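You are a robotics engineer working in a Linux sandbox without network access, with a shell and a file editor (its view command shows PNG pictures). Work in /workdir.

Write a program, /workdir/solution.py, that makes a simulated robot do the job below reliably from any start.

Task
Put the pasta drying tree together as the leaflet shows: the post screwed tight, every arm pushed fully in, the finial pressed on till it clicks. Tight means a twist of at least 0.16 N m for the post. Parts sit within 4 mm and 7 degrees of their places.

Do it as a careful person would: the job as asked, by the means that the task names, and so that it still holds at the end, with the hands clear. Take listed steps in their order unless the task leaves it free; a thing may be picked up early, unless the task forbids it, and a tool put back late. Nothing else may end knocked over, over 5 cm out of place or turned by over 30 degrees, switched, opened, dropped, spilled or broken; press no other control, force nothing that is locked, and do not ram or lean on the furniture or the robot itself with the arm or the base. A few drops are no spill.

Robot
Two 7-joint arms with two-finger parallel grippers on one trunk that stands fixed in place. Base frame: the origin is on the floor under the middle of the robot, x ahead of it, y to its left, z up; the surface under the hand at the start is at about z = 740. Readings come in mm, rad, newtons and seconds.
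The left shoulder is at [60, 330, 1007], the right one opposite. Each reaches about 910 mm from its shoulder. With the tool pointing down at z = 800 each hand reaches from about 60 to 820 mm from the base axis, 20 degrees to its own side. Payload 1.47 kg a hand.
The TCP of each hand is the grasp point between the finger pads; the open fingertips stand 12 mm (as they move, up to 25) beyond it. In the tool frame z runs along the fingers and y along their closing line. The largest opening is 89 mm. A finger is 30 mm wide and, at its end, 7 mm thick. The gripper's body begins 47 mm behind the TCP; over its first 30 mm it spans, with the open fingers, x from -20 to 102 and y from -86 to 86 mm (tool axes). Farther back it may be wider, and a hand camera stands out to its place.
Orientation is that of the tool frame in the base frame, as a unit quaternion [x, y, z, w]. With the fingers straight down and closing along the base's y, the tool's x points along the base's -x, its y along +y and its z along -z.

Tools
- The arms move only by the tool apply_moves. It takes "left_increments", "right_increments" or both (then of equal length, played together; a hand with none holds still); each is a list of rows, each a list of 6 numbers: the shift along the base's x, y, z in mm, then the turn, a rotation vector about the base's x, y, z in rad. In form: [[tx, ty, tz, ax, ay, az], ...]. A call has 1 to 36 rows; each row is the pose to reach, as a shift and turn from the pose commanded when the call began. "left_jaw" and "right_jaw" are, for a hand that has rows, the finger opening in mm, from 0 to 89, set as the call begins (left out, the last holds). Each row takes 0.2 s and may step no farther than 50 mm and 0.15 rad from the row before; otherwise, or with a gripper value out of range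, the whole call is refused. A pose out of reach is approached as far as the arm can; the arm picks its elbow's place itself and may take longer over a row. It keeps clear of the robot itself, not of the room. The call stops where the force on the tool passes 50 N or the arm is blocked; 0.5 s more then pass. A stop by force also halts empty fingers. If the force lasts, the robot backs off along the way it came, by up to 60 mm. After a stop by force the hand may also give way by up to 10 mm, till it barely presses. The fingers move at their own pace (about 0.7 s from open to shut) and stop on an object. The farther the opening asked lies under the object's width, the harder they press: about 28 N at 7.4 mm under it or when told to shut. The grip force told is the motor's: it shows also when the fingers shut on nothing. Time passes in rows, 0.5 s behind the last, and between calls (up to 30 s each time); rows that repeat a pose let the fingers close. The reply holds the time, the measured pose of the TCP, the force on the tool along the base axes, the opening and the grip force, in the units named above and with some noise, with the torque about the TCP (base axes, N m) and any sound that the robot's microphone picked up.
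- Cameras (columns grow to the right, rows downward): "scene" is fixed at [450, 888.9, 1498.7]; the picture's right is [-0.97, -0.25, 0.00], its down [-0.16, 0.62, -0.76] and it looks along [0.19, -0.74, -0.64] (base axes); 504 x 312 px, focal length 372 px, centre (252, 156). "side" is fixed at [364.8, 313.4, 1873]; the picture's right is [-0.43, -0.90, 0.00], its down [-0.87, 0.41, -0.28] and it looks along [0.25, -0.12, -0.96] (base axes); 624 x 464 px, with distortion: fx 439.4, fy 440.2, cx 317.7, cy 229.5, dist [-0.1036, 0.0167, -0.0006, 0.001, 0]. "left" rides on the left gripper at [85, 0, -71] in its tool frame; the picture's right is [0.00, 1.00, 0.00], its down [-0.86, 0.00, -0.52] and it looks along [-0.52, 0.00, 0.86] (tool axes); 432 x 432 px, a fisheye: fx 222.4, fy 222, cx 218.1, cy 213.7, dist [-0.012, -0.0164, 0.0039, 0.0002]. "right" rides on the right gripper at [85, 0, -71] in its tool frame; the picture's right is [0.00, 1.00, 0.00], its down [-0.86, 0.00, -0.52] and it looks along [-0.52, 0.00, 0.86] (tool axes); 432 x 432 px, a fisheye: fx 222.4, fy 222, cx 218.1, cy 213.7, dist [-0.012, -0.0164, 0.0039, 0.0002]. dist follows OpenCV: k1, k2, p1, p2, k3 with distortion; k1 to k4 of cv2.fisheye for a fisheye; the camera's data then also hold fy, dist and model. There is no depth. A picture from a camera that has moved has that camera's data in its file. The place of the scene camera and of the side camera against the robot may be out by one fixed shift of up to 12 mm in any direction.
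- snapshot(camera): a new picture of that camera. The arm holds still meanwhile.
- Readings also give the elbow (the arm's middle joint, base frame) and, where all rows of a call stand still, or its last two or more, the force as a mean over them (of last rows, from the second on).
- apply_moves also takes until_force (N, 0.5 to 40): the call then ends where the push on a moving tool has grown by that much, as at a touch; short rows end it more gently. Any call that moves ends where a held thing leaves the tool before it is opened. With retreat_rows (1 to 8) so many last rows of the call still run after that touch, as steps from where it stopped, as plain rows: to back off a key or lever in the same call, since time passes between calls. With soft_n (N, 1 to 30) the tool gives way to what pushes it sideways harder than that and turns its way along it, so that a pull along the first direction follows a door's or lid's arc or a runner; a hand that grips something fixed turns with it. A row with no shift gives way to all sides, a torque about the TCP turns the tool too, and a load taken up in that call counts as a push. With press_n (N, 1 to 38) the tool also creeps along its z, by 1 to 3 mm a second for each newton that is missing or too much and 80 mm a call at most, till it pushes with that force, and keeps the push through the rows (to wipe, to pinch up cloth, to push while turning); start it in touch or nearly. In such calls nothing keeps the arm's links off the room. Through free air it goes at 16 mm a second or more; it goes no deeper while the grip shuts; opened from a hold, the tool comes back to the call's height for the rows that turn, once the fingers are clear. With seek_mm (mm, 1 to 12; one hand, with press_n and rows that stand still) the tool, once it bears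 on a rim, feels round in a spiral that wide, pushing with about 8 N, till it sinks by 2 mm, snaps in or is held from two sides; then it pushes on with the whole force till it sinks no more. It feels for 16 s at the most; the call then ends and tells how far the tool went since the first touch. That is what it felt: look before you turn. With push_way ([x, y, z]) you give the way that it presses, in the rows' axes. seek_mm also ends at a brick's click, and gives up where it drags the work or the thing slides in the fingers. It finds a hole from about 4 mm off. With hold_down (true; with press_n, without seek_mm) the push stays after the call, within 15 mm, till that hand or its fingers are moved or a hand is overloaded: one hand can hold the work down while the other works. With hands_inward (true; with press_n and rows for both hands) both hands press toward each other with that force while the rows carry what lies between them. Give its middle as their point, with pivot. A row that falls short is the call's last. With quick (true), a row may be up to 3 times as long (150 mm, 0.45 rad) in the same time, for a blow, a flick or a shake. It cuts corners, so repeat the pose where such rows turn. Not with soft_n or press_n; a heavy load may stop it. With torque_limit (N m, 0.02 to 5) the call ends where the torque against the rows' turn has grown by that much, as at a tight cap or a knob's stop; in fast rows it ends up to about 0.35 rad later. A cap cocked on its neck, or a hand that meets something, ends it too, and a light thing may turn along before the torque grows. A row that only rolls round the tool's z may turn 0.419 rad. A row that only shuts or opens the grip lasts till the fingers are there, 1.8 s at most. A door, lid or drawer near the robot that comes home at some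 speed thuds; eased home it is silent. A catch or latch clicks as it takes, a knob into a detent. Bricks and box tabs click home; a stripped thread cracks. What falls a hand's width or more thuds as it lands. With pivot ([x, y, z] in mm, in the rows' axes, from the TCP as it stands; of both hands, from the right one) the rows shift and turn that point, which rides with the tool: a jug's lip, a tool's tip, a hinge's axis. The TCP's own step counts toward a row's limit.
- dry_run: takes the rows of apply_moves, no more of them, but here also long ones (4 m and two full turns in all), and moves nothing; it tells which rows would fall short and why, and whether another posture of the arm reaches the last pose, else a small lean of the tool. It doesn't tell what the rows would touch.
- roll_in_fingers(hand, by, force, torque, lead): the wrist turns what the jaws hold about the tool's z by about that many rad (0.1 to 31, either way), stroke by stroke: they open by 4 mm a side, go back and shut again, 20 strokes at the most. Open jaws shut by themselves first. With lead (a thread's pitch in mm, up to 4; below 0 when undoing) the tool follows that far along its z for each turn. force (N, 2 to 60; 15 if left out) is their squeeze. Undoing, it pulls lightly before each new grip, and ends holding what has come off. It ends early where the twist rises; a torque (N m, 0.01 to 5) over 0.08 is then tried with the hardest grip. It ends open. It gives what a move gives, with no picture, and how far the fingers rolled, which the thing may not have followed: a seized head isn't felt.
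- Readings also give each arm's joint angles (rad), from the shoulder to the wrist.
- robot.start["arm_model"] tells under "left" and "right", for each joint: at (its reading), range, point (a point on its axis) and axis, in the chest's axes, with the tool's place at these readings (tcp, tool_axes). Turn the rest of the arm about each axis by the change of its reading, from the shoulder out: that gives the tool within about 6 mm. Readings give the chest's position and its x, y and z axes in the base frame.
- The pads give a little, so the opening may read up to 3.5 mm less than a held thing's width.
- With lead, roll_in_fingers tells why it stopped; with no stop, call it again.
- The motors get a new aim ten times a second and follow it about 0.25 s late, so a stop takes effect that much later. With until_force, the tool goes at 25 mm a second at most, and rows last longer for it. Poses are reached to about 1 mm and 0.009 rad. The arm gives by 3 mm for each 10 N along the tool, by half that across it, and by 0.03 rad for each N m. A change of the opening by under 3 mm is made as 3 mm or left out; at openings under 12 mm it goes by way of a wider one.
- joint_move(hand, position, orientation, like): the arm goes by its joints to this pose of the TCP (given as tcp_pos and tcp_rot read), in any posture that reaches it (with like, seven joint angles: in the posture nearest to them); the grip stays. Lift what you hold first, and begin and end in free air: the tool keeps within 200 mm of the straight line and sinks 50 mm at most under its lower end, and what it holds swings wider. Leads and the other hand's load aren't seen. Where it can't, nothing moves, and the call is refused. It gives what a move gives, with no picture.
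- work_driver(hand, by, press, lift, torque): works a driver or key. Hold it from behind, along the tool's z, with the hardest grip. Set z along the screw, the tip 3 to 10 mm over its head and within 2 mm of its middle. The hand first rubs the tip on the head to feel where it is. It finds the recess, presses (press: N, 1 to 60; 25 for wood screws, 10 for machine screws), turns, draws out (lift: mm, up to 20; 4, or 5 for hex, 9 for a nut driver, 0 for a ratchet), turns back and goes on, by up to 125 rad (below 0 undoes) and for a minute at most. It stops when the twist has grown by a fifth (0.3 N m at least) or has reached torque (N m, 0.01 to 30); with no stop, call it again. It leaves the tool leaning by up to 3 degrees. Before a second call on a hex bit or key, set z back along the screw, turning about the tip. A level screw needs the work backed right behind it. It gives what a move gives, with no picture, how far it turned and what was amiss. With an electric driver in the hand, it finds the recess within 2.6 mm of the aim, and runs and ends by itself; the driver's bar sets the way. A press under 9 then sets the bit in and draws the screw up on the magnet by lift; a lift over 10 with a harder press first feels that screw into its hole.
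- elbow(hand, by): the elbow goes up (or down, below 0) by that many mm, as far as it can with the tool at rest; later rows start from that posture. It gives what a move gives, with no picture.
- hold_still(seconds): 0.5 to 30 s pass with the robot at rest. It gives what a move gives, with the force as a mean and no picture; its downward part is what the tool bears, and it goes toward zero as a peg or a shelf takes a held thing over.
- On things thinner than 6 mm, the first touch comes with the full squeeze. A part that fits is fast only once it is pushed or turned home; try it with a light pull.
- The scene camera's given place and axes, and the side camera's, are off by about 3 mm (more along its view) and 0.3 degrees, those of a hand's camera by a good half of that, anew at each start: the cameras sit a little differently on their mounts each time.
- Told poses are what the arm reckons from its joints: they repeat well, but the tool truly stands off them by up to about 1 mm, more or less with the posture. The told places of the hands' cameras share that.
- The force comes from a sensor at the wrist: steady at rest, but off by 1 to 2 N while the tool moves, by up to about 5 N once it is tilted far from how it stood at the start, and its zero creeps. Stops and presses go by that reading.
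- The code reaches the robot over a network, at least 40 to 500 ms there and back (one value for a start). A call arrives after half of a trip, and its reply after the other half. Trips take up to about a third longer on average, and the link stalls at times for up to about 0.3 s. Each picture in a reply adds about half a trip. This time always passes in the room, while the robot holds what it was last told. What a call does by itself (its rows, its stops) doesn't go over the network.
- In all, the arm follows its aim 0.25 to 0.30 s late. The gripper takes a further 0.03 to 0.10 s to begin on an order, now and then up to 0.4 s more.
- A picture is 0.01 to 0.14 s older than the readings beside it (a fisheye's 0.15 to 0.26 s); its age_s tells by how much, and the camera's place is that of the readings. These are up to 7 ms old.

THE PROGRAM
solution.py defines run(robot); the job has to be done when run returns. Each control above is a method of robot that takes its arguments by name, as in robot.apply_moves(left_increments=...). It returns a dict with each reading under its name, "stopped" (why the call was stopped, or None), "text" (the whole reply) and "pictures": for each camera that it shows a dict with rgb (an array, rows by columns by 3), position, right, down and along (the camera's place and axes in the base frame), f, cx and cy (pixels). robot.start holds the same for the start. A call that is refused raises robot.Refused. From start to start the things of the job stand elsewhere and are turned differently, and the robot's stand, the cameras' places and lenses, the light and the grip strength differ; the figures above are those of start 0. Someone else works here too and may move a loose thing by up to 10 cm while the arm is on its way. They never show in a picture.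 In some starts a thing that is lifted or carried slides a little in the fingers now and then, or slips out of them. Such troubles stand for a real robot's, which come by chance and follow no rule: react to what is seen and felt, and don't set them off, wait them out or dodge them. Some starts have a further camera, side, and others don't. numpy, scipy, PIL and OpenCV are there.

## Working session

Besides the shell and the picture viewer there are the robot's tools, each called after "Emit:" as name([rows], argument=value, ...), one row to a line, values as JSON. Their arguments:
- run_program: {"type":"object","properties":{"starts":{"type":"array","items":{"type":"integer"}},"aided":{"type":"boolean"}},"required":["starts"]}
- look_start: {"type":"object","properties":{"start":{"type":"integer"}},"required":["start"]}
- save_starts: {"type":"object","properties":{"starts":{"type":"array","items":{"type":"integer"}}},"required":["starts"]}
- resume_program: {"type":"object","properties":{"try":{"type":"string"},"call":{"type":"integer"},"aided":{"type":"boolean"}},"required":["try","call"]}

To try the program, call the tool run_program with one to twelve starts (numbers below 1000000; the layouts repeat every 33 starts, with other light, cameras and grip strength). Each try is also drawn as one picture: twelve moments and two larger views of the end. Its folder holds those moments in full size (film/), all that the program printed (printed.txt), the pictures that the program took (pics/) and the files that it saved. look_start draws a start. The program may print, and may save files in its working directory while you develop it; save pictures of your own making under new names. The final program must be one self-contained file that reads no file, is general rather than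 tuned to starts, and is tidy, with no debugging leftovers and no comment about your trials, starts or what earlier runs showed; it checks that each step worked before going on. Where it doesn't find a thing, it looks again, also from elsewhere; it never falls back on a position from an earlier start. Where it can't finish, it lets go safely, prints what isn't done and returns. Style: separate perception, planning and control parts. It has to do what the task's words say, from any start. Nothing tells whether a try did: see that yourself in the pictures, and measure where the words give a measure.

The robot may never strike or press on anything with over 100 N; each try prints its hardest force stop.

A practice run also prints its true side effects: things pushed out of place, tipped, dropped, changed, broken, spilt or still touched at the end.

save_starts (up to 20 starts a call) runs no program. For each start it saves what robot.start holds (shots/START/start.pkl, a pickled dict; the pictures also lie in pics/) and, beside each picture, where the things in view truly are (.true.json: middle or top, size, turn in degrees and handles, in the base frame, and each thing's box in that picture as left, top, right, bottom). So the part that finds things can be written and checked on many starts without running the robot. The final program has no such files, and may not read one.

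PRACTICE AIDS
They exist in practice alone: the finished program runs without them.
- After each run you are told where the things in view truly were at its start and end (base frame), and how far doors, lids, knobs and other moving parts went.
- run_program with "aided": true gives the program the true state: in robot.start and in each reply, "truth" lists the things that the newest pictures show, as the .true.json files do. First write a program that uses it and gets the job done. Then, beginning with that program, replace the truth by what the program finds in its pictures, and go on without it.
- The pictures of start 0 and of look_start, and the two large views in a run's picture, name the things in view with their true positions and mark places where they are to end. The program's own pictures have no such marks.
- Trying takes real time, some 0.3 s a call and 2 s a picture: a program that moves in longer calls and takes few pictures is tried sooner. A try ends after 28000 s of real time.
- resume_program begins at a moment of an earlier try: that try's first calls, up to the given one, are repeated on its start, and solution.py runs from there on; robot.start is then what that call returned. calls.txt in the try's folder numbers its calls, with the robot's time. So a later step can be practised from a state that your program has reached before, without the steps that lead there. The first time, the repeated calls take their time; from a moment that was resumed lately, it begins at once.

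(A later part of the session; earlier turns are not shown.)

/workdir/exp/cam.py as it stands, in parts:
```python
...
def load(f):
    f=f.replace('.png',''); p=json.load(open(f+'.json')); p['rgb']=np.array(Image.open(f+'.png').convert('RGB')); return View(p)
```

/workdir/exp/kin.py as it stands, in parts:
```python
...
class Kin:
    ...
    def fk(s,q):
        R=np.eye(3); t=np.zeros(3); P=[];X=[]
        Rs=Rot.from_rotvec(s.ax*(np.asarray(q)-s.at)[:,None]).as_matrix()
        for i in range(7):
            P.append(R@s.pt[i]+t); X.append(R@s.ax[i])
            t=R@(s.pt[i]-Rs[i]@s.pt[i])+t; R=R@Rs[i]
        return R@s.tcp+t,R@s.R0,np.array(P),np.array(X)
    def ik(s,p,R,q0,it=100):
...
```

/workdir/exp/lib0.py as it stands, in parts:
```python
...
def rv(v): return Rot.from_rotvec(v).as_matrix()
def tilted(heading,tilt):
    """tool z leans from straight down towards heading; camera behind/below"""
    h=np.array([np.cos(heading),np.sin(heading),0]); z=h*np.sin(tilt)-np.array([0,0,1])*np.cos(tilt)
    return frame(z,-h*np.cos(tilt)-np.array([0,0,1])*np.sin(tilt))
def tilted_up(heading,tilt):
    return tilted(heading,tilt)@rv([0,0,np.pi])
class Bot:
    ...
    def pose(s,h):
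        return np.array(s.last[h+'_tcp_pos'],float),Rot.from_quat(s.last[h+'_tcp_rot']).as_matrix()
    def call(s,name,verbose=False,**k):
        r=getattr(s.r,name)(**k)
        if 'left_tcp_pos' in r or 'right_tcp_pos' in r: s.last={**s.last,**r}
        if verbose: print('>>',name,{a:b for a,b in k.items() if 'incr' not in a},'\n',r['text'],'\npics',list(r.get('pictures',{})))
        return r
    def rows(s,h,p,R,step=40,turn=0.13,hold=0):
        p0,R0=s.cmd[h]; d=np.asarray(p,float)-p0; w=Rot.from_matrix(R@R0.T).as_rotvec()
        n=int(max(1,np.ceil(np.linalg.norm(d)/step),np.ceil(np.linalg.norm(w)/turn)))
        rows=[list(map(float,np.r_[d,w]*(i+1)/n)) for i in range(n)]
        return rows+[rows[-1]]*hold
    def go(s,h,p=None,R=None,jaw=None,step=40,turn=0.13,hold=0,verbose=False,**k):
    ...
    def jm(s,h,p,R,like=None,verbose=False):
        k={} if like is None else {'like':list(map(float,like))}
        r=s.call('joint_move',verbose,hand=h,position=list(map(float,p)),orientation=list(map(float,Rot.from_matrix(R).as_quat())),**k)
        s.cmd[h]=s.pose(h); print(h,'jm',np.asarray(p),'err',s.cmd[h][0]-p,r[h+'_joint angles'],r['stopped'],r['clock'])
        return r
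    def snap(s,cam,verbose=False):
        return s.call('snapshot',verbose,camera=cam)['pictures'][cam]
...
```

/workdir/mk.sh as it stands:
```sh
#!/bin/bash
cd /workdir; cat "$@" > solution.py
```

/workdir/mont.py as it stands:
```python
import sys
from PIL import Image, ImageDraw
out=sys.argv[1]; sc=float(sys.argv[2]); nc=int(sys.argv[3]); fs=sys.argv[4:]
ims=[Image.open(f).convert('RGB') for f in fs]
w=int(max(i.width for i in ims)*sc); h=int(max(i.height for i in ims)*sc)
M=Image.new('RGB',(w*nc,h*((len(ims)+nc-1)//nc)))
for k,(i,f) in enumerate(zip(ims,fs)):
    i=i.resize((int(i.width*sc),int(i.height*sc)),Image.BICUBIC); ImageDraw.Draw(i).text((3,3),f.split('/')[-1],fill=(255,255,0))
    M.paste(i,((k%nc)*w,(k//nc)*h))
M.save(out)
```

View /workdir/v/a.png

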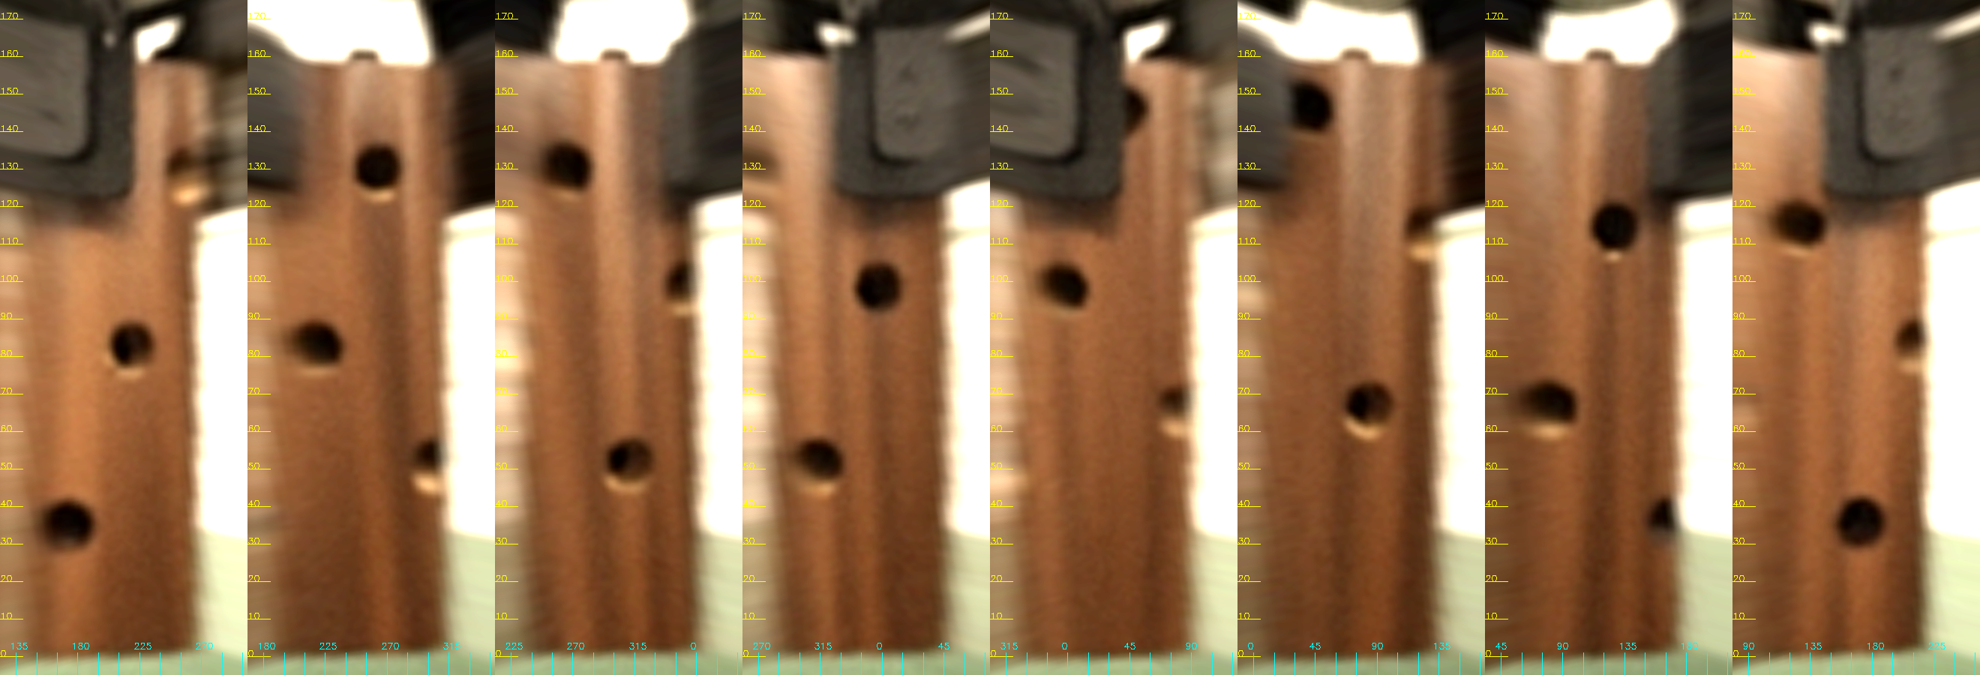

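```bash
cd /workdir; cat > exp/lib1.py <<'E'
def best_ik(k,p,R,qnow,n=30,seed=0):
    rng=np.random.default_rng(seed); best=None
    for i in range(n):
        q0=np.array(qnow) if i==0 else np.array([rng.uniform(-1,1),rng.uniform(-.3,1),rng.uniform(-1,1),rng.uniform(.7,2.2),rng.uniform(-1.5,1.5),rng.uniform(-.5,2),rng.uniform(-2.8,2.8)])
        q,ok=k.ik(np.asarray(p,float),R,q0,40)
        if not ok: continue
        m=np.minimum(q-k.rng[:,0],k.rng[:,1]-q).min(); P=k.fk(q)[2]
        c=-min(m,0.5)*4+0.1*np.abs(q-qnow).sum()-P[3][2]/300+0.3*abs(q[4])+0.2*abs(q[2])
        if best is None or c<best[0]: best=(c,q)
    return None if best is None else best[1]
def jgo(b,h,p,R):
    k=b.kin[h]; q=best_ik(k,p,R,np.array(b.last[h+'_joint angles'])); print('plan',q)
    return b.jm(h,p,R,like=q)
def truth(b,r=None):
    r=r or b.r.snapshot(camera='side')
    for t in r.get('truth',[]):
        if t['name'] not in('dowel rest','leaflet') and (t['name']!='dowel arm' or t['centre'][2]!=760): print('   T',t['name'],t['centre'],t['yaw'],t['tilt'],t['foot_top_z'])
def mkbot(robot):
    b=Bot(robot); m=pickle.load(open('/workdir/shots/0/start.pkl','rb')); b.kin={h:Kin(m,h) for h in('left','right')}; return b
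def short(r):
    print('\n'.join(l for l in r['text'].split('\n') if not any(w in l for w in('chest','elbow','_tcp_rot'))))
E
cat > exp/e3.py <<'E'
def run(robot):
    b=mkbot(robot); h='right'
    b.go('left',[350,330,1100])
    d=np.array([np.cos(np.radians(-145)),np.sin(np.radians(-145)),0]); C=np.array([567,-106,761.])
    G=C+d*15   # 82 from foot
    R=tilted_up(np.radians(35),np.radians(40))
    jgo(b,h,G+[0,0,130],R); b.snap(h)
    b.go(h,G+[0,0,4],jaw=65,hold=2); b.snap(h)
    b.go(h,jaw=20,hold=5); b.snap(h)
    b.go(h,G+[0,0,180],hold=2); print(b.last['right_joint angles'])
    ax=R.T@d; off=R.T@(C-d*67-(G+[0,0,4]))
    R2=tilted(np.radians(45),np.radians(50)); print('axis',R2@ax)
    B=np.array([477,82,764.])
    spot=B+[-30,-45,0]
    jgo(b,h,spot+[0,0,90]-R2@off,R2); b.snap(h)
    b.go(h,spot+[0,0,15]-R2@off,hold=2); b.snap(h)
    short(b.go(h,spot+[0,0,-8]-R2@off,until_force=3)); print('foot',b.pose(h)[0]+R2@off)
    b.go(h,jaw=70,hold=4); truth(b)
    b.go(h,b.cmd[h][0]-R2[:,2]*60+[0,0,50],hold=2); b.snap(h)
    R3=tilted_up(np.radians(45),0)
    jgo(b,h,spot+[0,0,190],R3); b.snap(h)
    b.go(h,spot+[0,0,112],jaw=65,hold=2); b.go(h,jaw=25,hold=5); b.snap(h)
    b.go(h,spot+[0,0,140],hold=1)
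    b.go(h,B+[0,0,132],hold=2); b.snap(h); truth(b)
    short(b.go(h,B+[0,0,105],until_force=3)); b.snap(h); truth(b)
E
./mk.sh exp/lib0.py exp/kin.py exp/lib1.py exp/e3.py
```

```text
(no output)
```

Emit:
run_program(starts=[9], aided=true)

```text
start 9: the program ran to its end; ended at 36 s after 29 calls; force stops 0; side effects: pt post is still touched; picture: runs/005_start9/film.png
truly, at the start (base frame, mm): round tree base middle [477.0, 82.0, 759.0], turned 5.0 degrees; drilled head middle [624.0, 48.0, 826.0], turned -98.0 degrees; dowel arm middle [383.0, 376.0, 760.0], turned -121.0 degrees; dowel arm middle [345.0, -265.0, 760.0], turned -99.0 degrees; dowel arm middle [421.0, 353.0, 760.0], turned -121.0 degrees; dowel arm middle [389.0, -272.0, 760.0], turned -99.0 degrees; dowel arm middle [458.0, 330.0, 760.0], turned -121.0 degrees; dowel arm middle [432.0, -279.0, 760.0], turned -99.0 degrees; dowel arm middle [496.0, 307.0, 760.0], turned -121.0 degrees; dowel arm middle [476.0, -285.0, 760.0], turned -99.0 degrees; post middle [567.0, -106.0, 761.0], turned -145.0 degrees; ball finial middle [431.0, -89.0, 758.0], turned -113.0 degrees; dowel rest middle [411.0, -275.0, 750.0], turned -99.0 degrees; dowel rest middle [439.0, 341.0, 750.0], turned -121.0 degrees; leaflet middle [773.0, 326.0, 873.0], turned -85.0 degrees
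truly, at the end (base frame, mm): round tree base middle [477.0, 82.0, 759.0], turned 5.0 degrees; drilled head middle [624.0, 48.0, 826.0], turned -98.0 degrees; dowel arm middle [383.0, 376.0, 760.0], turned -121.0 degrees; dowel arm middle [345.0, -265.0, 760.0], turned -99.0 degrees; dowel arm middle [421.0, 353.0, 760.0], turned -121.0 degrees; dowel arm middle [389.0, -272.0, 760.0], turned -99.0 degrees; dowel arm middle [458.0, 330.0, 760.0], turned -121.0 degrees; dowel arm middle [432.0, -279.0, 760.0], turned -99.0 degrees; dowel arm middle [496.0, 307.0, 760.0], turned -121.0 degrees; dowel arm middle [476.0, -285.0, 760.0], turned -99.0 degrees; post middle [478.0, 84.0, 845.0], turned -135.0 degrees; ball finial middle [431.0, -89.0, 758.0], turned -113.0 degrees; dowel rest middle [439.0, 341.0, 750.0], turned -121.0 degrees; leaflet middle [773.0, 326.0, 873.0], turned -85.0 degrees; dowel rest middle [411.0, -275.0, 750.0], turned -99.0 degrees
 0.0 stop None t 23.1
   T round tree base [477.0, 82.0, 759.0] 5.0 0 [740.0, 778.0]
   T drilled head [624.0, 48.0, 826.0] -98.0 0 [740.0, 912.0]
   T post [447.0, 40.0, 833.0] -135.0 0 [766.0, 900.0]
   T ball finial [431.0, -89.0, 758.0] -113.0 0 [740.0, 776.0]
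right go [411.6    1.6  937.17] err [ 0.3  -0.3  -0.37] 0.002 F [0.1, 0.0, -0.1] T [0.01, 0.0, 0.0] w 69.9 0.1 stop None t 24.8
plan [ 0.71  0.22  0.05  1.8  -0.01  1.12 -0.02]
right jm [447.  37. 954.] err [0.  0.  0.2] [0.684, 0.22, 0.08, 1.806, -0.019, 1.114, -0.014] None 28.2
right go [447.  37. 876.] err [ 0.3 -0.2  0. ] 0.002 F [0.1, 0.1, -0.3] T [-0.03, 0.03, 0.0] w 65.1 0.0 stop None t 29.7
right go [447.  37. 876.] err [ 0.2 -0.1  0.3] 0.002 F [-0.2, 0.5, 0.3] T [-0.01, -0.01, 0.01] w 42.1 27.7 stop None t 32.0
right go [447.  37. 904.] err [0.  0.  0.1] 0.002 F [-0.1, -0.3, -1.2] T [0.04, -0.02, 0.0] w 42.1 28.5 stop None t 33.1
right go [477.  82. 896.] err [-0.2  0.2  0.1] 0.002 F [0.1, 0.1, -1.2] T [-0.01, 0.02, 0.0] w 42.1 27.6 stop None t 34.5
   T round tree base [477.0, 82.0, 759.0] 5.0 0 [740.0, 778.0]
   T drilled head [624.0, 48.0, 826.0] -98.0 0 [740.0, 912.0]
   T post [478.0, 84.0, 853.0] -135.0 2 [786.0, 921.0]
   T ball finial [431.0, -89.0, 758.0] -113.0 0 [740.0, 776.0]
right go [477.  82. 869.] err [ 0.   0.6 18.7] 0.002 F [-0.1, 0.0, 0.1] T [0.01, -0.02, 0.0] w 42.1 28.3 stop stopped in row 1 (right hand): the force on the tool changed by as much as was asked; the commanded pose now lies on the row's line, as far along as the tool got t 36.2
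clock: 36.2
left_tcp_pos: [350.8, 329.4, 1099.8]
left_contact_force: [0.1, -0.2, -0.1]
left_ft_torque: [0.04, 0.02, -0.01]
left_gripper_width: 88.8
left_finger_force: 0.1
left_joint angles: [0.543, -0.684, -0.351, 2.208, -0.218, 1.587, -2.876]
right_tcp_pos: [477.0, 82.6, 887.7]
right_contact_force: [-0.1, 0.0, 0.1]
right_ft_torque: [0.01, -0.02, 0.0]
right_gripper_width: 42.1
right_finger_force: 28.3
right_joint angles: [0.7, 0.461, 0.096, 1.658, -0.049, 1.021, 0.026]
right joints allow a turn about the tool's z of: [3.665, -3.491]
stopped in row 1 (right hand): the force on the tool changed by as much as was asked; the commanded pose now lies on the row's line, as far along as the tool got
   T round tree base [477.0, 82.0, 759.0] 5.0 0 [740.0, 778.0]
   T drilled head [624.0, 48.0, 826.0] -98.0 0 [740.0, 912.0]
   T post [478.0, 84.0, 845.0] -135.0 2 [777.0, 913.0]
   T ball finial [431.0, -89.0, 758.0] -113.0 0 [740.0, 776.0]
```

```bash
cd /workdir; r=runs/005_start9; head -c 2600 $r/printed.txt | cut -c1-200| grep -v "^left_"; python3 mont.py v/a.png 1 4 $(ls $r/pics/*right.png | grep -v 000_)
```

```text
left go [ 350  330 1100] err [ 0.8 -0.7 -0.2] 0.0 F [0.1, 0.1, -0.1] T [-0.01, 0.01, -0.01] w 88.8 0.1 stop None t 2.6
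plan [-0.64  0.23  0.95  2.48 -0.38 -0.15  0.01]
right jm [ 554.71 -114.6   891.  ] err [-0.21 -1.    0.4 ] [-0.663, 0.234, 0.979, 2.491, -0.304, -0.15, -0.058] None 6.5
right go [ 554.71 -114.6   765.  ] err [0.39 0.6  0.2 ] 0.0034 F [0.3, -0.2, 1.2] T [-0.02, -0.1, 0.0] w 65.1 0.1 stop None t 8.4
right go [ 554.71 -114.6   765.  ] err [-0.11  1.4   3.6 ] 0.0049 F [-2.9, -0.6, 8.0] T [0.01, 0.01, -0.05] w 41.2 27.6 stop None t 11.0
right go [ 554.71 -114.6   941.  ] err [ 0.09  1.2  -0.1 ] 0.0082 F [-0.2, -0.1, -1.4] T [0.02, -0.04, -0.01] w 41.2 27.7 stop None t 13.1
[-1.21, 0.257, 1.529, 2.442, -0.504, 0.035, 0.113]
axis [ 0. -0.  1.]
plan [-0.55  0.35  1.56  2.51  0.92 -0.5   2.14]
right jm [444.17  34.17 936.  ] err [ 0.43  0.13 -0.2 ] [-0.538, 0.365, 1.557, 2.501, 0.96, -0.504, 2.1] None 18.1
right go [444.17  34.17 861.  ] err [-0.37 -0.27 -0.4 ] 0.002 F [-0.1, -0.3, -0.9] T [0.02, 0.0, 0.01] w 41.2 28.0 stop None t 19.6
right go [444.17  34.17 838.  ] err [-0.07 -0.07 10.6 ] 0.0049 F [-0.4, -0.5, 0.6] T [-0.04, 0.0, -0.02] w 41.2 27.6 stop stopped in row 1 (right hand): the force on the tool changed by as much as was
clock: 21.2
right_tcp_pos: [444.1, 34.1, 848.6]
right_contact_force: [-0.4, -0.5, 0.6]
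right_ft_torque: [-0.04, 0.0, -0.02]
right_gripper_width: 41.2
right_finger_force: 27.6
right_joint angles: [-0.234, 0.737, 1.208, 2.525, 0.653, -0.838, 2.149]
right joints allow a turn about the tool's z of: [2.094, -6.283]
stopped in row 1 (right hand): the force on the tool changed by as much as was asked; the commanded pose now lies on the row's line, as far along as the tool got
foot [446.93  36.93 766.6 ]
right go [444.1  34.1 848.6] err [0. 0. 0.] 0.0 F [0.0, 0.1, -0.4] T [0.02, -0.02, -0.02] w 69.9 0.0 stop None t 23.1
   T round tree base [477.0, 82.0, 759.0] 5.0 0 [740.0, 778.0]
   T drilled head [624.0, 48.0, 826.0] -98.0 0 [740.0, 912.0]
   T post [447.0, 40.0, 833.0] -135.0 0 [766.0, 900.0]
   T ball finial [431.0, -89.0, 758.0] -113.0 0 [740.0, 776.0]
right go [411.6    1.6  937.17] err [ 0.3  -0.3  -0.37] 0.002 F [0.1, 0.0, -0.1] T [0.01, 0.0, 0.0] w 69.9 0.1 stop None t 24.8
plan [ 0.71  0.22  0.05  1
```

View /workdir/v/a.png

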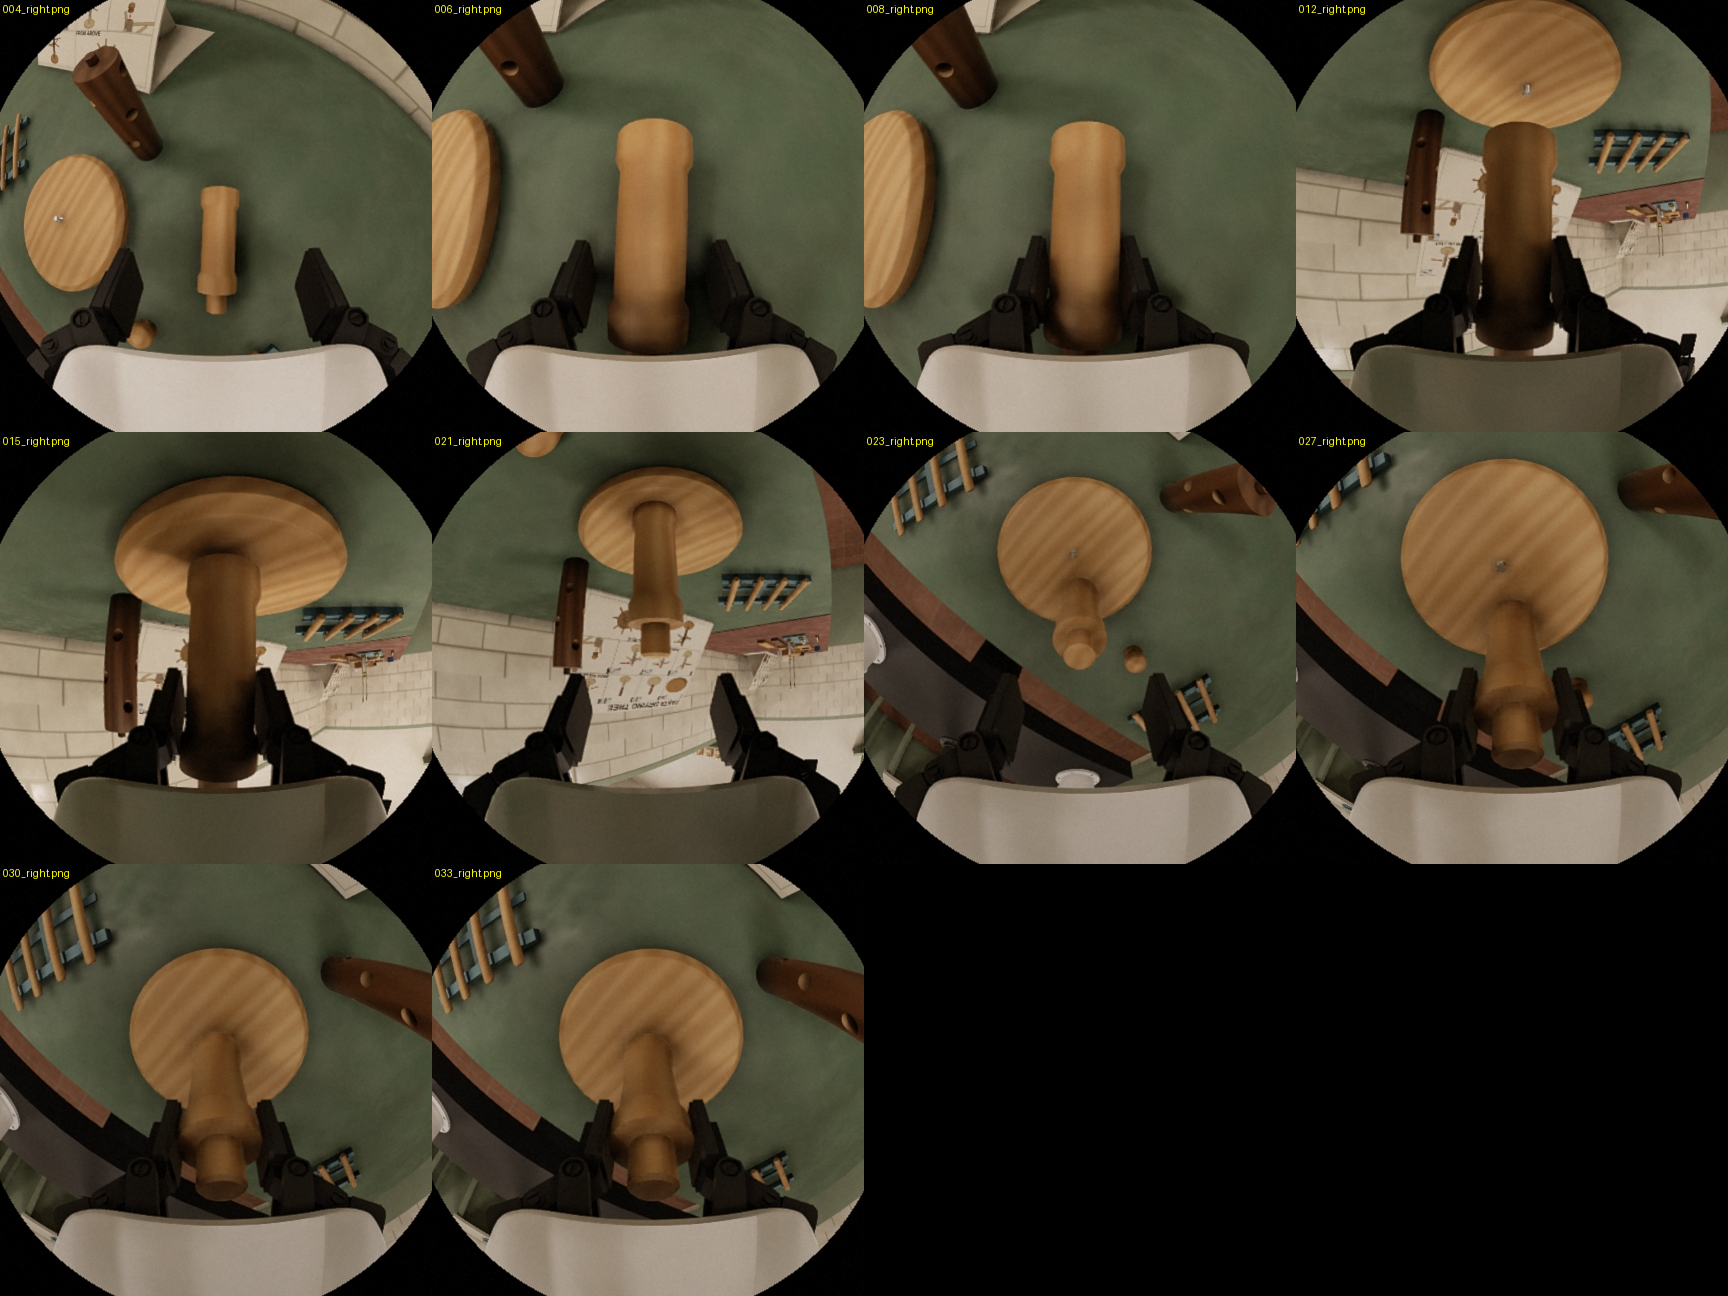

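```bash
cd /workdir; cat >> exp/lib1.py <<'E'
def short(r,h=None):
    o={'left':'right','right':'left',None:'@@'}[h]
    print(' | '.join(l for l in r['text'].split('\n') if not any(w in l for w in('chest','elbow','_tcp_rot','joint')) and not l.startswith(o+'_')))
def still(b,h,n=2,**k):
    r=b.call('apply_moves',**{h+'_increments':[[0]*6]*n},**k); b.cmd[h]=b.pose(h); short(r,h); print('  keys',[k for k in r if not k.startswith(('left','right','chest'))]); return r
def tr(b,*names):
    r=b.r.snapshot(camera='side')
    for t in r.get('truth',[]):
        if any(n in t['name'] for n in names) and (t['name']!='dowel arm' or t['centre'][2]!=760): print('   T',t['name'],t['centre'],t['yaw'],t['tilt'],t['foot_top_z'])
E
cat > exp/e4.py <<'E'
def run(robot):
    b=mkbot(robot) if 'left_tcp_pos' in robot.start else None
    h='right'
    still(b,h,press_n=8,seek_mm=6); tr(b,'post','base')
    still(b,h,press_n=8); tr(b,'post','base')
    r=b.call('roll_in_fingers',hand=h,by=6.3,force=20,torque=0.25,lead=1.25); short(r,h); tr(b,'post','base')
    r=b.call('roll_in_fingers',hand=h,by=31,force=20,torque=0.25,lead=1.25); short(r,h); tr(b,'post','base'); print(r.keys())
    b.snap(h)
E
./mk.sh exp/lib0.py exp/kin.py exp/lib1.py exp/e4.py; tail -4 runs/005_start9/calls.txt
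```

```text
26 34.7 s snapshot
27 36.2 s apply_moves
28 36.2 s snapshot
29 36.4 s snapshot
```

Emit:
resume_program(try="005_start9", call=27, aided=true)

```text
start 9: the program ran to its end; ended at 125 s after 9 calls; force stops 0; side effects: none; picture: runs/006_start9/film.png
truly, at the start (base frame, mm): round tree base middle [477.0, 82.0, 759.0], turned 5.0 degrees; drilled head middle [624.0, 48.0, 826.0], turned -98.0 degrees; dowel arm middle [383.0, 376.0, 760.0], turned -121.0 degrees; dowel arm middle [345.0, -265.0, 760.0], turned -99.0 degrees; dowel arm middle [421.0, 353.0, 760.0], turned -121.0 degrees; dowel arm middle [389.0, -272.0, 760.0], turned -99.0 degrees; dowel arm middle [458.0, 330.0, 760.0], turned -121.0 degrees; dowel arm middle [432.0, -279.0, 760.0], turned -99.0 degrees; dowel arm middle [496.0, 307.0, 760.0], turned -121.0 degrees; dowel arm middle [476.0, -285.0, 760.0], turned -99.0 degrees; post middle [567.0, -106.0, 761.0], turned -145.0 degrees; ball finial middle [431.0, -89.0, 758.0], turned -113.0 degrees; dowel rest middle [411.0, -275.0, 750.0], turned -99.0 degrees; dowel rest middle [439.0, 341.0, 750.0], turned -121.0 degrees; leaflet middle [773.0, 326.0, 873.0], turned -85.0 degrees
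truly, at the end (base frame, mm): round tree base middle [477.0, 79.0, 759.0], turned 5.0 degrees; drilled head middle [624.0, 48.0, 826.0], turned -98.0 degrees; dowel arm middle [383.0, 376.0, 760.0], turned -121.0 degrees; dowel arm middle [345.0, -265.0, 760.0], turned -99.0 degrees; dowel arm middle [421.0, 353.0, 760.0], turned -121.0 degrees; dowel arm middle [389.0, -272.0, 760.0], turned -99.0 degrees; dowel arm middle [458.0, 330.0, 760.0], turned -121.0 degrees; dowel arm middle [432.0, -279.0, 760.0], turned -99.0 degrees; dowel arm middle [496.0, 307.0, 760.0], turned -121.0 degrees; dowel arm middle [476.0, -285.0, 760.0], turned -99.0 degrees; post middle [477.0, 79.0, 834.0], turned 33.0 degrees; ball finial middle [431.0, -89.0, 758.0], turned -113.0 degrees; dowel rest middle [439.0, 341.0, 750.0], turned -121.0 degrees; leaflet middle [773.0, 326.0, 873.0], turned -85.0 degrees; dowel rest middle [411.0, -275.0, 750.0], turned -99.0 degrees
clock: 42.0 | right_tcp_pos: [475.6, 78.4, 879.9] | right_contact_force: [-0.4, 0.5, 0.4] | right_mean force: [-1.16, 0.04, 5.74] | right_ft_torque: [0.03, 0.0, 0.0] | right_gripper_width: 41.6 | right_finger_force: 28.1 | the right tool went since the first touch: [-1.8, -4.4, -7.8] | stopped in row 2 (right hand): it sank and bears again, or is held from two sides; the commanded pose is now the measured one
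  keys ['stopped', 'text', 'clock', 'the right tool went since the first touch', 'stopped in row 2 (right hand)', 'truth', 'pictures']
   T round tree base [477.0, 80.0, 759.0] 5.0 0 [740.0, 778.0]
   T post [477.0, 80.0, 838.0] -135.0 0 [771.0, 905.0]
clock: 43.1 | right_tcp_pos: [475.6, 78.5, 879.8] | right_contact_force: [-2.7, -2.3, 6.6] | right_mean force: [-1.88, -1.37, 4.3] | right_ft_torque: [-0.06, 0.09, 0.01] | right_gripper_width: 41.6 | right_finger_force: 27.7
  keys ['stopped', 'text', 'clock', 'truth', 'pictures']
   T round tree base [477.0, 80.0, 759.0] 5.0 0 [740.0, 778.0]
   T post [477.0, 80.0, 838.0] -135.0 0 [771.0, 905.0]
clock: 62.9 | right_tcp_pos: [476.5, 79.5, 879.3] | right_contact_force: [0.1, 0.0, 0.0] | right_mean force: [0.18, -0.13, -0.31] | right_ft_torque: [-0.01, 0.02, -0.01] | right_gripper_width: 61.6 | right_finger_force: 0.0 | fingers rolled: 6.301 | strokes: 3
   T round tree base [477.0, 79.0, 759.0] 5.0 0 [740.0, 778.0]
   T post [477.0, 79.0, 837.0] -136.0 0 [770.0, 904.0]
clock: 125.1 | right_tcp_pos: [477.2, 78.9, 876.3] | right_contact_force: [0.0, -0.3, -0.5] | right_mean force: [0.0, -0.2, -0.37] | right_ft_torque: [0.05, 0.0, 0.01] | right_gripper_width: 61.6 | right_finger_force: 0.0 | fingers rolled: 15.882 | strokes: 6
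   T round tree base [477.0, 79.0, 759.0] 5.0 0 [740.0, 778.0]
   T post [477.0, 79.0, 834.0] 33.0 0 [767.0, 901.0]
dict_keys(['stopped', 'text', 'clock', 'left_tcp_pos', 'left_tcp_rot', 'left_contact_force', 'left_mean force', 'left_ft_torque', 'left_gripper_width', 'left_finger_force', 'left_joint angles', 'left_elbow', 'right_tcp_pos', 'right_tcp_rot', 'right_contact_force', 'right_mean force', 'right_ft_torque', 'right_gripper_width', 'right_finger_force', 'right_joint angles', 'right_elbow', 'chest position', 'chest axes', 'fingers rolled', 'strokes', 'truth', 'pictures'])
```

```bash
cd /workdir; cat > exp/e5.py <<'E'
def run(robot):
    b=mkbot(robot) if 'left_tcp_pos' in robot.start else None
    h='right'
    b.go(h,jaw=25,hold=4)
    R=b.cmd[h][1]; print(b.last['right_joint angles'])
    for i in range(1,11):
        b.go(h,R=rv([0,0,-0.3*i])@R,turn=0.1,hold=2)
        if i%2==0: tr(b,'post','base')
        if b.last['right_joint angles'][6]<-2.7: break
    print(b.last['right_joint angles'])
E
./mk.sh exp/lib0.py exp/kin.py exp/lib1.py exp/e5.py; tail -4 runs/006_start9/calls.txt
```

```text
33 63.0 s snapshot
34 125.1 s roll_in_fingers
35 125.2 s snapshot
36 125.3 s snapshot
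```

Emit:
resume_program(try="006_start9", call=34, aided=true)

```text
start 9: the program ran to its end; ended at 137 s after 16 calls; force stops 0; side effects: pt post is still touched; picture: runs/007_start9/film.png
truly, at the start (base frame, mm): round tree base middle [477.0, 82.0, 759.0], turned 5.0 degrees; drilled head middle [624.0, 48.0, 826.0], turned -98.0 degrees; dowel arm middle [383.0, 376.0, 760.0], turned -121.0 degrees; dowel arm middle [345.0, -265.0, 760.0], turned -99.0 degrees; dowel arm middle [421.0, 353.0, 760.0], turned -121.0 degrees; dowel arm middle [389.0, -272.0, 760.0], turned -99.0 degrees; dowel arm middle [458.0, 330.0, 760.0], turned -121.0 degrees; dowel arm middle [432.0, -279.0, 760.0], turned -99.0 degrees; dowel arm middle [496.0, 307.0, 760.0], turned -121.0 degrees; dowel arm middle [476.0, -285.0, 760.0], turned -99.0 degrees; post middle [567.0, -106.0, 761.0], turned -145.0 degrees; ball finial middle [431.0, -89.0, 758.0], turned -113.0 degrees; dowel rest middle [411.0, -275.0, 750.0], turned -99.0 degrees; dowel rest middle [439.0, 341.0, 750.0], turned -121.0 degrees; leaflet middle [773.0, 326.0, 873.0], turned -85.0 degrees
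truly, at the end (base frame, mm): round tree base middle [477.0, 79.0, 759.0], turned 5.0 degrees; drilled head middle [624.0, 48.0, 826.0], turned -98.0 degrees; dowel arm middle [383.0, 376.0, 760.0], turned -121.0 degrees; dowel arm middle [345.0, -265.0, 760.0], turned -99.0 degrees; dowel arm middle [421.0, 353.0, 760.0], turned -121.0 degrees; dowel arm middle [389.0, -272.0, 760.0], turned -99.0 degrees; dowel arm middle [458.0, 330.0, 760.0], turned -121.0 degrees; dowel arm middle [432.0, -279.0, 760.0], turned -99.0 degrees; dowel arm middle [496.0, 307.0, 760.0], turned -121.0 degrees; dowel arm middle [476.0, -285.0, 760.0], turned -99.0 degrees; post middle [477.0, 79.0, 834.0], turned 9.0 degrees; ball finial middle [431.0, -89.0, 758.0], turned -113.0 degrees; dowel rest middle [439.0, 341.0, 750.0], turned -121.0 degrees; leaflet middle [773.0, 326.0, 873.0], turned -85.0 degrees; dowel rest middle [411.0, -275.0, 750.0], turned -99.0 degrees
right go [477.1  79.2 876.4] err [0.  0.  0.1] 0.0 F [-0.1, -0.3, -0.1] T [0.04, -0.01, 0.0] w 41.6 28.1 stop None t 127.0
[1.356, 0.581, -0.719, 1.667, 0.435, 1.056, 3.061]
right go [477.1  79.2 876.4] err [ 0.  -0.3 -0.2] 0.0039 F [-0.6, -1.6, -0.2] T [0.01, 0.17, -0.01] w 41.6 27.7 stop None t 128.6
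right go [477.1  79.2 876.4] err [ 0.1 -0.2 -0.4] 0.1921 F [-0.3, -1.8, -0.2] T [0.08, 0.06, 0.02] w 41.6 28.2 stop None t 129.6
   T round tree base [477.0, 79.0, 759.0] 5.0 0 [740.0, 778.0]
   T post [477.0, 79.0, 834.0] 10.0 0 [767.0, 901.0]
right go [477.2  79.  876. ] err [-0.6  0.4  0. ] 0.484 F [-1.7, 0.0, -0.6] T [0.0, 0.11, -0.01] w 41.6 27.6 stop None t 130.6
right go [476.6  79.4 876. ] err [ 0.  -0.1  0. ] 0.784 F [-2.3, 0.9, -0.5] T [0.02, 0.1, 0.01] w 41.6 27.9 stop None t 131.4
   T round tree base [477.0, 79.0, 759.0] 5.0 0 [740.0, 778.0]
   T post [477.0, 79.0, 834.0] 9.0 0 [767.0, 901.0]
right go [476.6  79.3 876. ] err [0. 0. 0.] 1.084 F [-2.3, 1.1, -0.5] T [0.01, 0.08, 0.01] w 41.6 27.3 stop None t 132.3
right go [476.6  79.3 876. ] err [0. 0. 0.] 1.384 F [-2.4, 1.0, -0.6] T [0.01, 0.07, 0.01] w 41.6 28.1 stop None t 133.2
   T round tree base [477.0, 79.0, 759.0] 5.0 0 [740.0, 778.0]
   T post [477.0, 79.0, 834.0] 9.0 0 [767.0, 901.0]
right go [476.6  79.3 876. ] err [0. 0. 0.] 1.684 F [-2.3, 1.0, -0.6] T [0.02, 0.08, 0.01] w 41.6 28.1 stop None t 134.1
right go [476.6  79.3 876. ] err [0. 0. 0.] 1.984 F [-2.4, 1.0, -0.6] T [0.01, 0.06, 0.01] w 41.6 28.5 stop None t 134.9
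   T round tree base [477.0, 79.0, 759.0] 5.0 0 [740.0, 778.0]
   T post [477.0, 79.0, 834.0] 9.0 0 [767.0, 901.0]
right go [476.6  79.3 876. ] err [0. 0. 0.] 2.284 F [-2.3, 1.0, -0.5] T [0.02, 0.08, 0.01] w 41.6 27.7 stop None t 135.9
right go [476.6  79.3 876. ] err [0. 0. 0.] 2.584 F [-2.4, 1.0, -0.7] T [0.02, 0.06, 0.01] w 41.6 28.3 stop None t 136.7
   T round tree base [477.0, 79.0, 759.0] 5.0 0 [740.0, 778.0]
   T post [477.0, 79.0, 834.0] 9.0 0 [767.0, 901.0]
[1.665, 1.576, -1.873, 1.585, 1.581, 1.874, 3.061]
```

```bash
cd /workdir; cat > exp/e5.py <<'E'
def spin(b,h,a,step=0.4,hold=0,**k):
    n=int(np.ceil(abs(a)/step)); rows=[[0,0,0,0,0,a*(i+1)/n] for i in range(n)]
    r=b.call('apply_moves',**{h+'_increments':rows+[rows[-1]]*hold},**k); b.cmd[h]=b.pose(h); short(r,h); print(r[h+'_joint angles']); return r
def run(robot):
    b=mkbot(robot) if 'left_tcp_pos' in robot.start else None
    h='right'
    spin(b,h,5.2,hold=2)
    b.go(h,jaw=25,hold=4)
    for i in range(4):
        spin(b,h,-1.2,step=0.15,hold=2,torque_limit=0.25); tr(b,'post','base')
E
./mk.sh exp/lib0.py exp/kin.py exp/lib1.py exp/e5.py
```

```text
(no output)
```

Emit:
resume_program(try="006_start9", call=34, aided=true)

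```text
start 9: the program ran to its end; ended at 144 s after 10 calls; force stops 0; side effects: pt post is still touched; picture: runs/008_start9/film.png
truly, at the start (base frame, mm): round tree base middle [477.0, 82.0, 759.0], turned 5.0 degrees; drilled head middle [624.0, 48.0, 826.0], turned -98.0 degrees; dowel arm middle [383.0, 376.0, 760.0], turned -121.0 degrees; dowel arm middle [345.0, -265.0, 760.0], turned -99.0 degrees; dowel arm middle [421.0, 353.0, 760.0], turned -121.0 degrees; dowel arm middle [389.0, -272.0, 760.0], turned -99.0 degrees; dowel arm middle [458.0, 330.0, 760.0], turned -121.0 degrees; dowel arm middle [432.0, -279.0, 760.0], turned -99.0 degrees; dowel arm middle [496.0, 307.0, 760.0], turned -121.0 degrees; dowel arm middle [476.0, -285.0, 760.0], turned -99.0 degrees; post middle [567.0, -106.0, 761.0], turned -145.0 degrees; ball finial middle [431.0, -89.0, 758.0], turned -113.0 degrees; dowel rest middle [411.0, -275.0, 750.0], turned -99.0 degrees; dowel rest middle [439.0, 341.0, 750.0], turned -121.0 degrees; leaflet middle [773.0, 326.0, 873.0], turned -85.0 degrees
truly, at the end (base frame, mm): round tree base middle [477.0, 79.0, 759.0], turned -104.0 degrees; drilled head middle [624.0, 48.0, 826.0], turned -98.0 degrees; dowel arm middle [383.0, 376.0, 760.0], turned -121.0 degrees; dowel arm middle [345.0, -265.0, 760.0], turned -99.0 degrees; dowel arm middle [421.0, 353.0, 760.0], turned -121.0 degrees; dowel arm middle [389.0, -272.0, 760.0], turned -99.0 degrees; dowel arm middle [458.0, 330.0, 760.0], turned -121.0 degrees; dowel arm middle [432.0, -279.0, 760.0], turned -99.0 degrees; dowel arm middle [496.0, 307.0, 760.0], turned -121.0 degrees; dowel arm middle [476.0, -285.0, 760.0], turned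 -99.0 degrees; post middle [477.0, 79.0, 833.0], turned 119.0 degrees; ball finial middle [431.0, -89.0, 758.0], turned -113.0 degrees; dowel rest middle [439.0, 341.0, 750.0], turned -121.0 degrees; dowel rest middle [411.0, -275.0, 750.0], turned -99.0 degrees; leaflet middle [773.0, 326.0, 873.0], turned -85.0 degrees
clock: 128.8 | right_tcp_pos: [477.2, 78.9, 876.2] | right_contact_force: [0.2, -0.1, -0.2] | right_mean force: [-0.05, -0.18, -0.19] | right_ft_torque: [0.01, 0.03, -0.02] | right_gripper_width: 61.6 | right_finger_force: 0.0
[0.628, 0.473, 0.176, 1.681, -0.099, 0.995, -1.798]
right go [477.2  78.9 876.2] err [0.1 0.2 0.1] 0.0028 F [0.2, -0.1, -0.1] T [0.02, 0.01, -0.01] w 41.6 28.3 stop None t 130.8
clock: 133.4 | right_tcp_pos: [477.3, 79.0, 876.0] | right_contact_force: [0.4, -0.1, -0.5] | right_mean force: [0.39, -0.12, -0.41] | right_ft_torque: [0.01, 0.06, -0.04] | right_gripper_width: 41.6 | right_finger_force: 28.1
[0.813, 0.469, -0.044, 1.677, 0.021, 0.997, -0.675]
   T round tree base [477.0, 79.0, 759.0] 5.0 0 [740.0, 778.0]
   T post [477.0, 79.0, 833.0] -36.0 0 [766.0, 900.0]
clock: 136.2 | right_tcp_pos: [476.9, 78.7, 875.9] | right_contact_force: [-0.5, -0.6, -0.3] | right_mean force: [-0.16, -0.27, -0.3] | right_ft_torque: [0.08, 0.01, -0.01] | right_gripper_width: 41.6 | right_finger_force: 27.5
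[0.955, 0.478, -0.215, 1.679, 0.117, 1.0, 0.459]
   T round tree base [477.0, 79.0, 759.0] 5.0 0 [740.0, 778.0]
   T post [477.0, 79.0, 833.0] -104.0 0 [766.0, 900.0]
clock: 141.3 | right_tcp_pos: [477.1, 78.8, 875.7] | right_contact_force: [0.2, 0.5, -2.0] | right_mean force: [0.15, 0.51, -0.55] | right_ft_torque: [0.01, -0.04, 0.02] | right_gripper_width: 41.6 | right_finger_force: 28.2
[1.131, 0.504, -0.429, 1.677, 0.244, 1.012, 1.574]
   T round tree base [477.0, 79.0, 759.0] -37.0 0 [740.0, 778.0]
   T post [477.0, 79.0, 833.0] -173.0 0 [766.0, 900.0]
clock: 144.1 | right_tcp_pos: [476.8, 78.6, 876.0] | right_contact_force: [0.0, -0.1, -2.8] | right_mean force: [-0.16, 0.0, -2.31] | right_ft_torque: [0.02, 0.01, -0.01] | right_gripper_width: 41.6 | right_finger_force: 28.0
[1.304, 0.555, -0.648, 1.674, 0.386, 1.038, 2.69]
   T round tree base [477.0, 79.0, 759.0] -104.0 0 [740.0, 779.0]
   T post [477.0, 79.0, 833.0] 119.0 0 [766.0, 901.0]
```

```bash
cd /workdir; cat >> exp/lib1.py <<'E'
def spin(b,h,a,step=0.4,hold=0,**k):
    n=int(np.ceil(abs(a)/step)); rows=[[0,0,0,0,0,a*(i+1)/n] for i in range(n)]
    r=b.call('apply_moves',**{h+'_increments':rows+[rows[-1]]*hold},**k); b.cmd[h]=b.pose(h); short(r,h); print(r[h+'_joint angles']); return r
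E
cat > exp/e6.py <<'E'
def run(robot):
    b=mkbot(robot)
    h='right'; B=np.array([477,79,766.])
    b.go(h,jaw=60,hold=3)
    spin(b,h,3.5,hold=2)
    RL=tilted_up(np.radians(-50),np.radians(35)); u=np.array([np.cos(np.radians(130)),np.sin(np.radians(130)),0])
    b.go('left',jaw=20)
    jgo(b,'left',B+u*85+[0,0,150],RL)
    b.go('left',B+u*85+[0,0,40],hold=2)
    short(b.go('left',B+u*85+[0,0,10],until_force=3),'left')
    still(b,'left',n=4,press_n=15,push_way=[0,0,-1],hold_down=True); b.snap('scene'); b.snap('left')
    b.go(h,jaw=25,hold=4)
    spin(b,h,-1.0,step=0.04,hold=2,torque_limit=0.25); tr(b,'post','base')
    short(b.call('hold_still',seconds=1))
    b.go(h,jaw=70,hold=3); b.go(h,b.cmd[h][0]+[0,0,110])
    b.go('left',b.cmd['left'][0]+[0,0,100]+u*60); b.go('left',[350,330,1050])
    H=np.array([624,48,900.]); R=tilted_up(np.radians(40),np.radians(0))
    jgo(b,h,H+[0,0,70],R); b.go(h,H+[0,0,-2],hold=2); b.go(h,jaw=20,hold=5); b.snap(h)
    b.go(h,H+[0,0,185],hold=1)
    b.go(h,B+[0,0,134+158+15],hold=2); b.snap(h); tr(b,'head','post')
    short(b.go(h,B+[0,0,134+158-30],until_force=4),h); tr(b,'head','post')
E
./mk.sh exp/lib0.py exp/kin.py exp/lib1.py exp/e6.py; tail -3 runs/008_start9/calls.txt
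```

```text
42 141.4 s snapshot
43 144.1 s apply_moves
44 144.2 s snapshot
```

Emit:
resume_program(try="008_start9", call=43, aided=true)

```text
start 9: the program crashed; ended at 151 s after 4 calls; force stops 0; side effects: none; picture: runs/009_start9/film.png
truly, at the start (base frame, mm): round tree base middle [477.0, 82.0, 759.0], turned 5.0 degrees; drilled head middle [624.0, 48.0, 826.0], turned -98.0 degrees; dowel arm middle [383.0, 376.0, 760.0], turned -121.0 degrees; dowel arm middle [345.0, -265.0, 760.0], turned -99.0 degrees; dowel arm middle [421.0, 353.0, 760.0], turned -121.0 degrees; dowel arm middle [389.0, -272.0, 760.0], turned -99.0 degrees; dowel arm middle [458.0, 330.0, 760.0], turned -121.0 degrees; dowel arm middle [432.0, -279.0, 760.0], turned -99.0 degrees; dowel arm middle [496.0, 307.0, 760.0], turned -121.0 degrees; dowel arm middle [476.0, -285.0, 760.0], turned -99.0 degrees; post middle [567.0, -106.0, 761.0], turned -145.0 degrees; ball finial middle [431.0, -89.0, 758.0], turned -113.0 degrees; dowel rest middle [411.0, -275.0, 750.0], turned -99.0 degrees; dowel rest middle [439.0, 341.0, 750.0], turned -121.0 degrees; leaflet middle [773.0, 326.0, 873.0], turned -85.0 degrees
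truly, at the end (base frame, mm): round tree base middle [477.0, 79.0, 759.0], turned -104.0 degrees; drilled head middle [624.0, 48.0, 826.0], turned -98.0 degrees; dowel arm middle [383.0, 376.0, 760.0], turned -121.0 degrees; dowel arm middle [345.0, -265.0, 760.0], turned -99.0 degrees; dowel arm middle [421.0, 353.0, 760.0], turned -121.0 degrees; dowel arm middle [389.0, -272.0, 760.0], turned -99.0 degrees; dowel arm middle [458.0, 330.0, 760.0], turned -121.0 degrees; dowel arm middle [432.0, -279.0, 760.0], turned -99.0 degrees; dowel arm middle [496.0, 307.0, 760.0], turned -121.0 degrees; dowel arm middle [476.0, -285.0, 760.0], turned -99.0 degrees; post middle [477.0, 79.0, 833.0], turned 119.0 degrees; ball finial middle [431.0, -89.0, 758.0], turned -113.0 degrees; dowel rest middle [439.0, 341.0, 750.0], turned -121.0 degrees; dowel rest middle [411.0, -275.0, 750.0], turned -99.0 degrees; leaflet middle [773.0, 326.0, 873.0], turned -85.0 degrees
right go [476.9  78.8 875.9] err [0.3 0.2 0.4] 0.0 F [0.2, 0.0, -0.4] T [0.0, 0.03, -0.01] w 60.5 0.1 stop None t 146.5
clock: 149.3 | right_tcp_pos: [476.8, 78.5, 876.6] | right_contact_force: [0.1, 0.1, -0.5] | right_mean force: [-0.05, 0.16, -0.52] | right_ft_torque: [0.0, 0.03, 0.0] | right_gripper_width: 60.5 | right_finger_force: 0.1
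[0.806, 0.464, -0.033, 1.686, 0.007, 0.99, -0.567]
left go [ 350.9  329.3 1099.7] err [-0.1  0.1  0.1] 0.0 F [0.2, 0.2, -0.2] T [-0.03, 0.03, -0.02] w 19.6 0.1 stop None t 150.8
plan [ 0.48 -0.39  0.    2.77  0.9   0.29 -1.2 ]
Traceback (most recent call last):
  File "solution.py", line 116, in run
    jgo(b,'left',B+u*85+[0,0,150],RL)
    ~~~^^^^^^^^^^^^^^^^^^^^^^^^^^^^^^
  File "solution.py", line 88, in jgo
    return b.jm(h,p,R,like=q)
           ~~~~^^^^^^^^^^^^^^
  File "solution.py", line 44, in jm
    r=s.call('joint_move',verbose,hand=h,position=list(map(float,p)),orientation=list(map(float,Rot.from_matrix(R).as_quat())),**k)
  File "solution.py", line 21, in call
    r=getattr(s.r,name)(**k)
Refused: it found no way there; nothing moved
```

```bash
cd /workdir; cat >> exp/lib1.py <<'E'
def dry(b,h,*poses):
    p0,R0=b.cmd[h]; rows=[list(map(float,np.r_[np.asarray(p)-p0,Rot.from_matrix(R@R0.T).as_rotvec()])) for p,R in poses]
    t=time.time(); r=b.r.dry_run(**{h+'_increments':rows}); print('DRY',np.asarray(poses[-1][0]),r['text'],round(time.time()-t,1)); return r
E
cat > exp/e7.py <<'E'
def run(robot):
    b=mkbot(robot)
    B=np.array([477,79,766.]); print(b.pose('right'))
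    for hd in (-50,-80):
      RL=tilted_up(np.radians(hd),np.radians(45)); u=-np.array([np.cos(np.radians(hd)),np.sin(np.radians(hd)),0])
      for r,z in((200,150),(150,100),(85,150),(85,20)):
        r=dry(b,'left',([400,330,1050],tilted(np.radians(100),0)),([400,330,1050],tilted(np.radians(hd+180),0)),(B+u*r+[0,0,z],RL))
    print(r)
    RL=tilted_up(np.radians(-80),np.radians(45))
    for r,z in((200,150),(150,100),(85,100),(85,40)):
        try: jgo(b,'left',B+u*r+[0,0,z],RL)
        except robot.Refused as e: print(e)
    b.snap('scene')
E
./mk.sh exp/lib0.py exp/kin.py exp/lib1.py exp/e7.py
```

```text
(no output)
```

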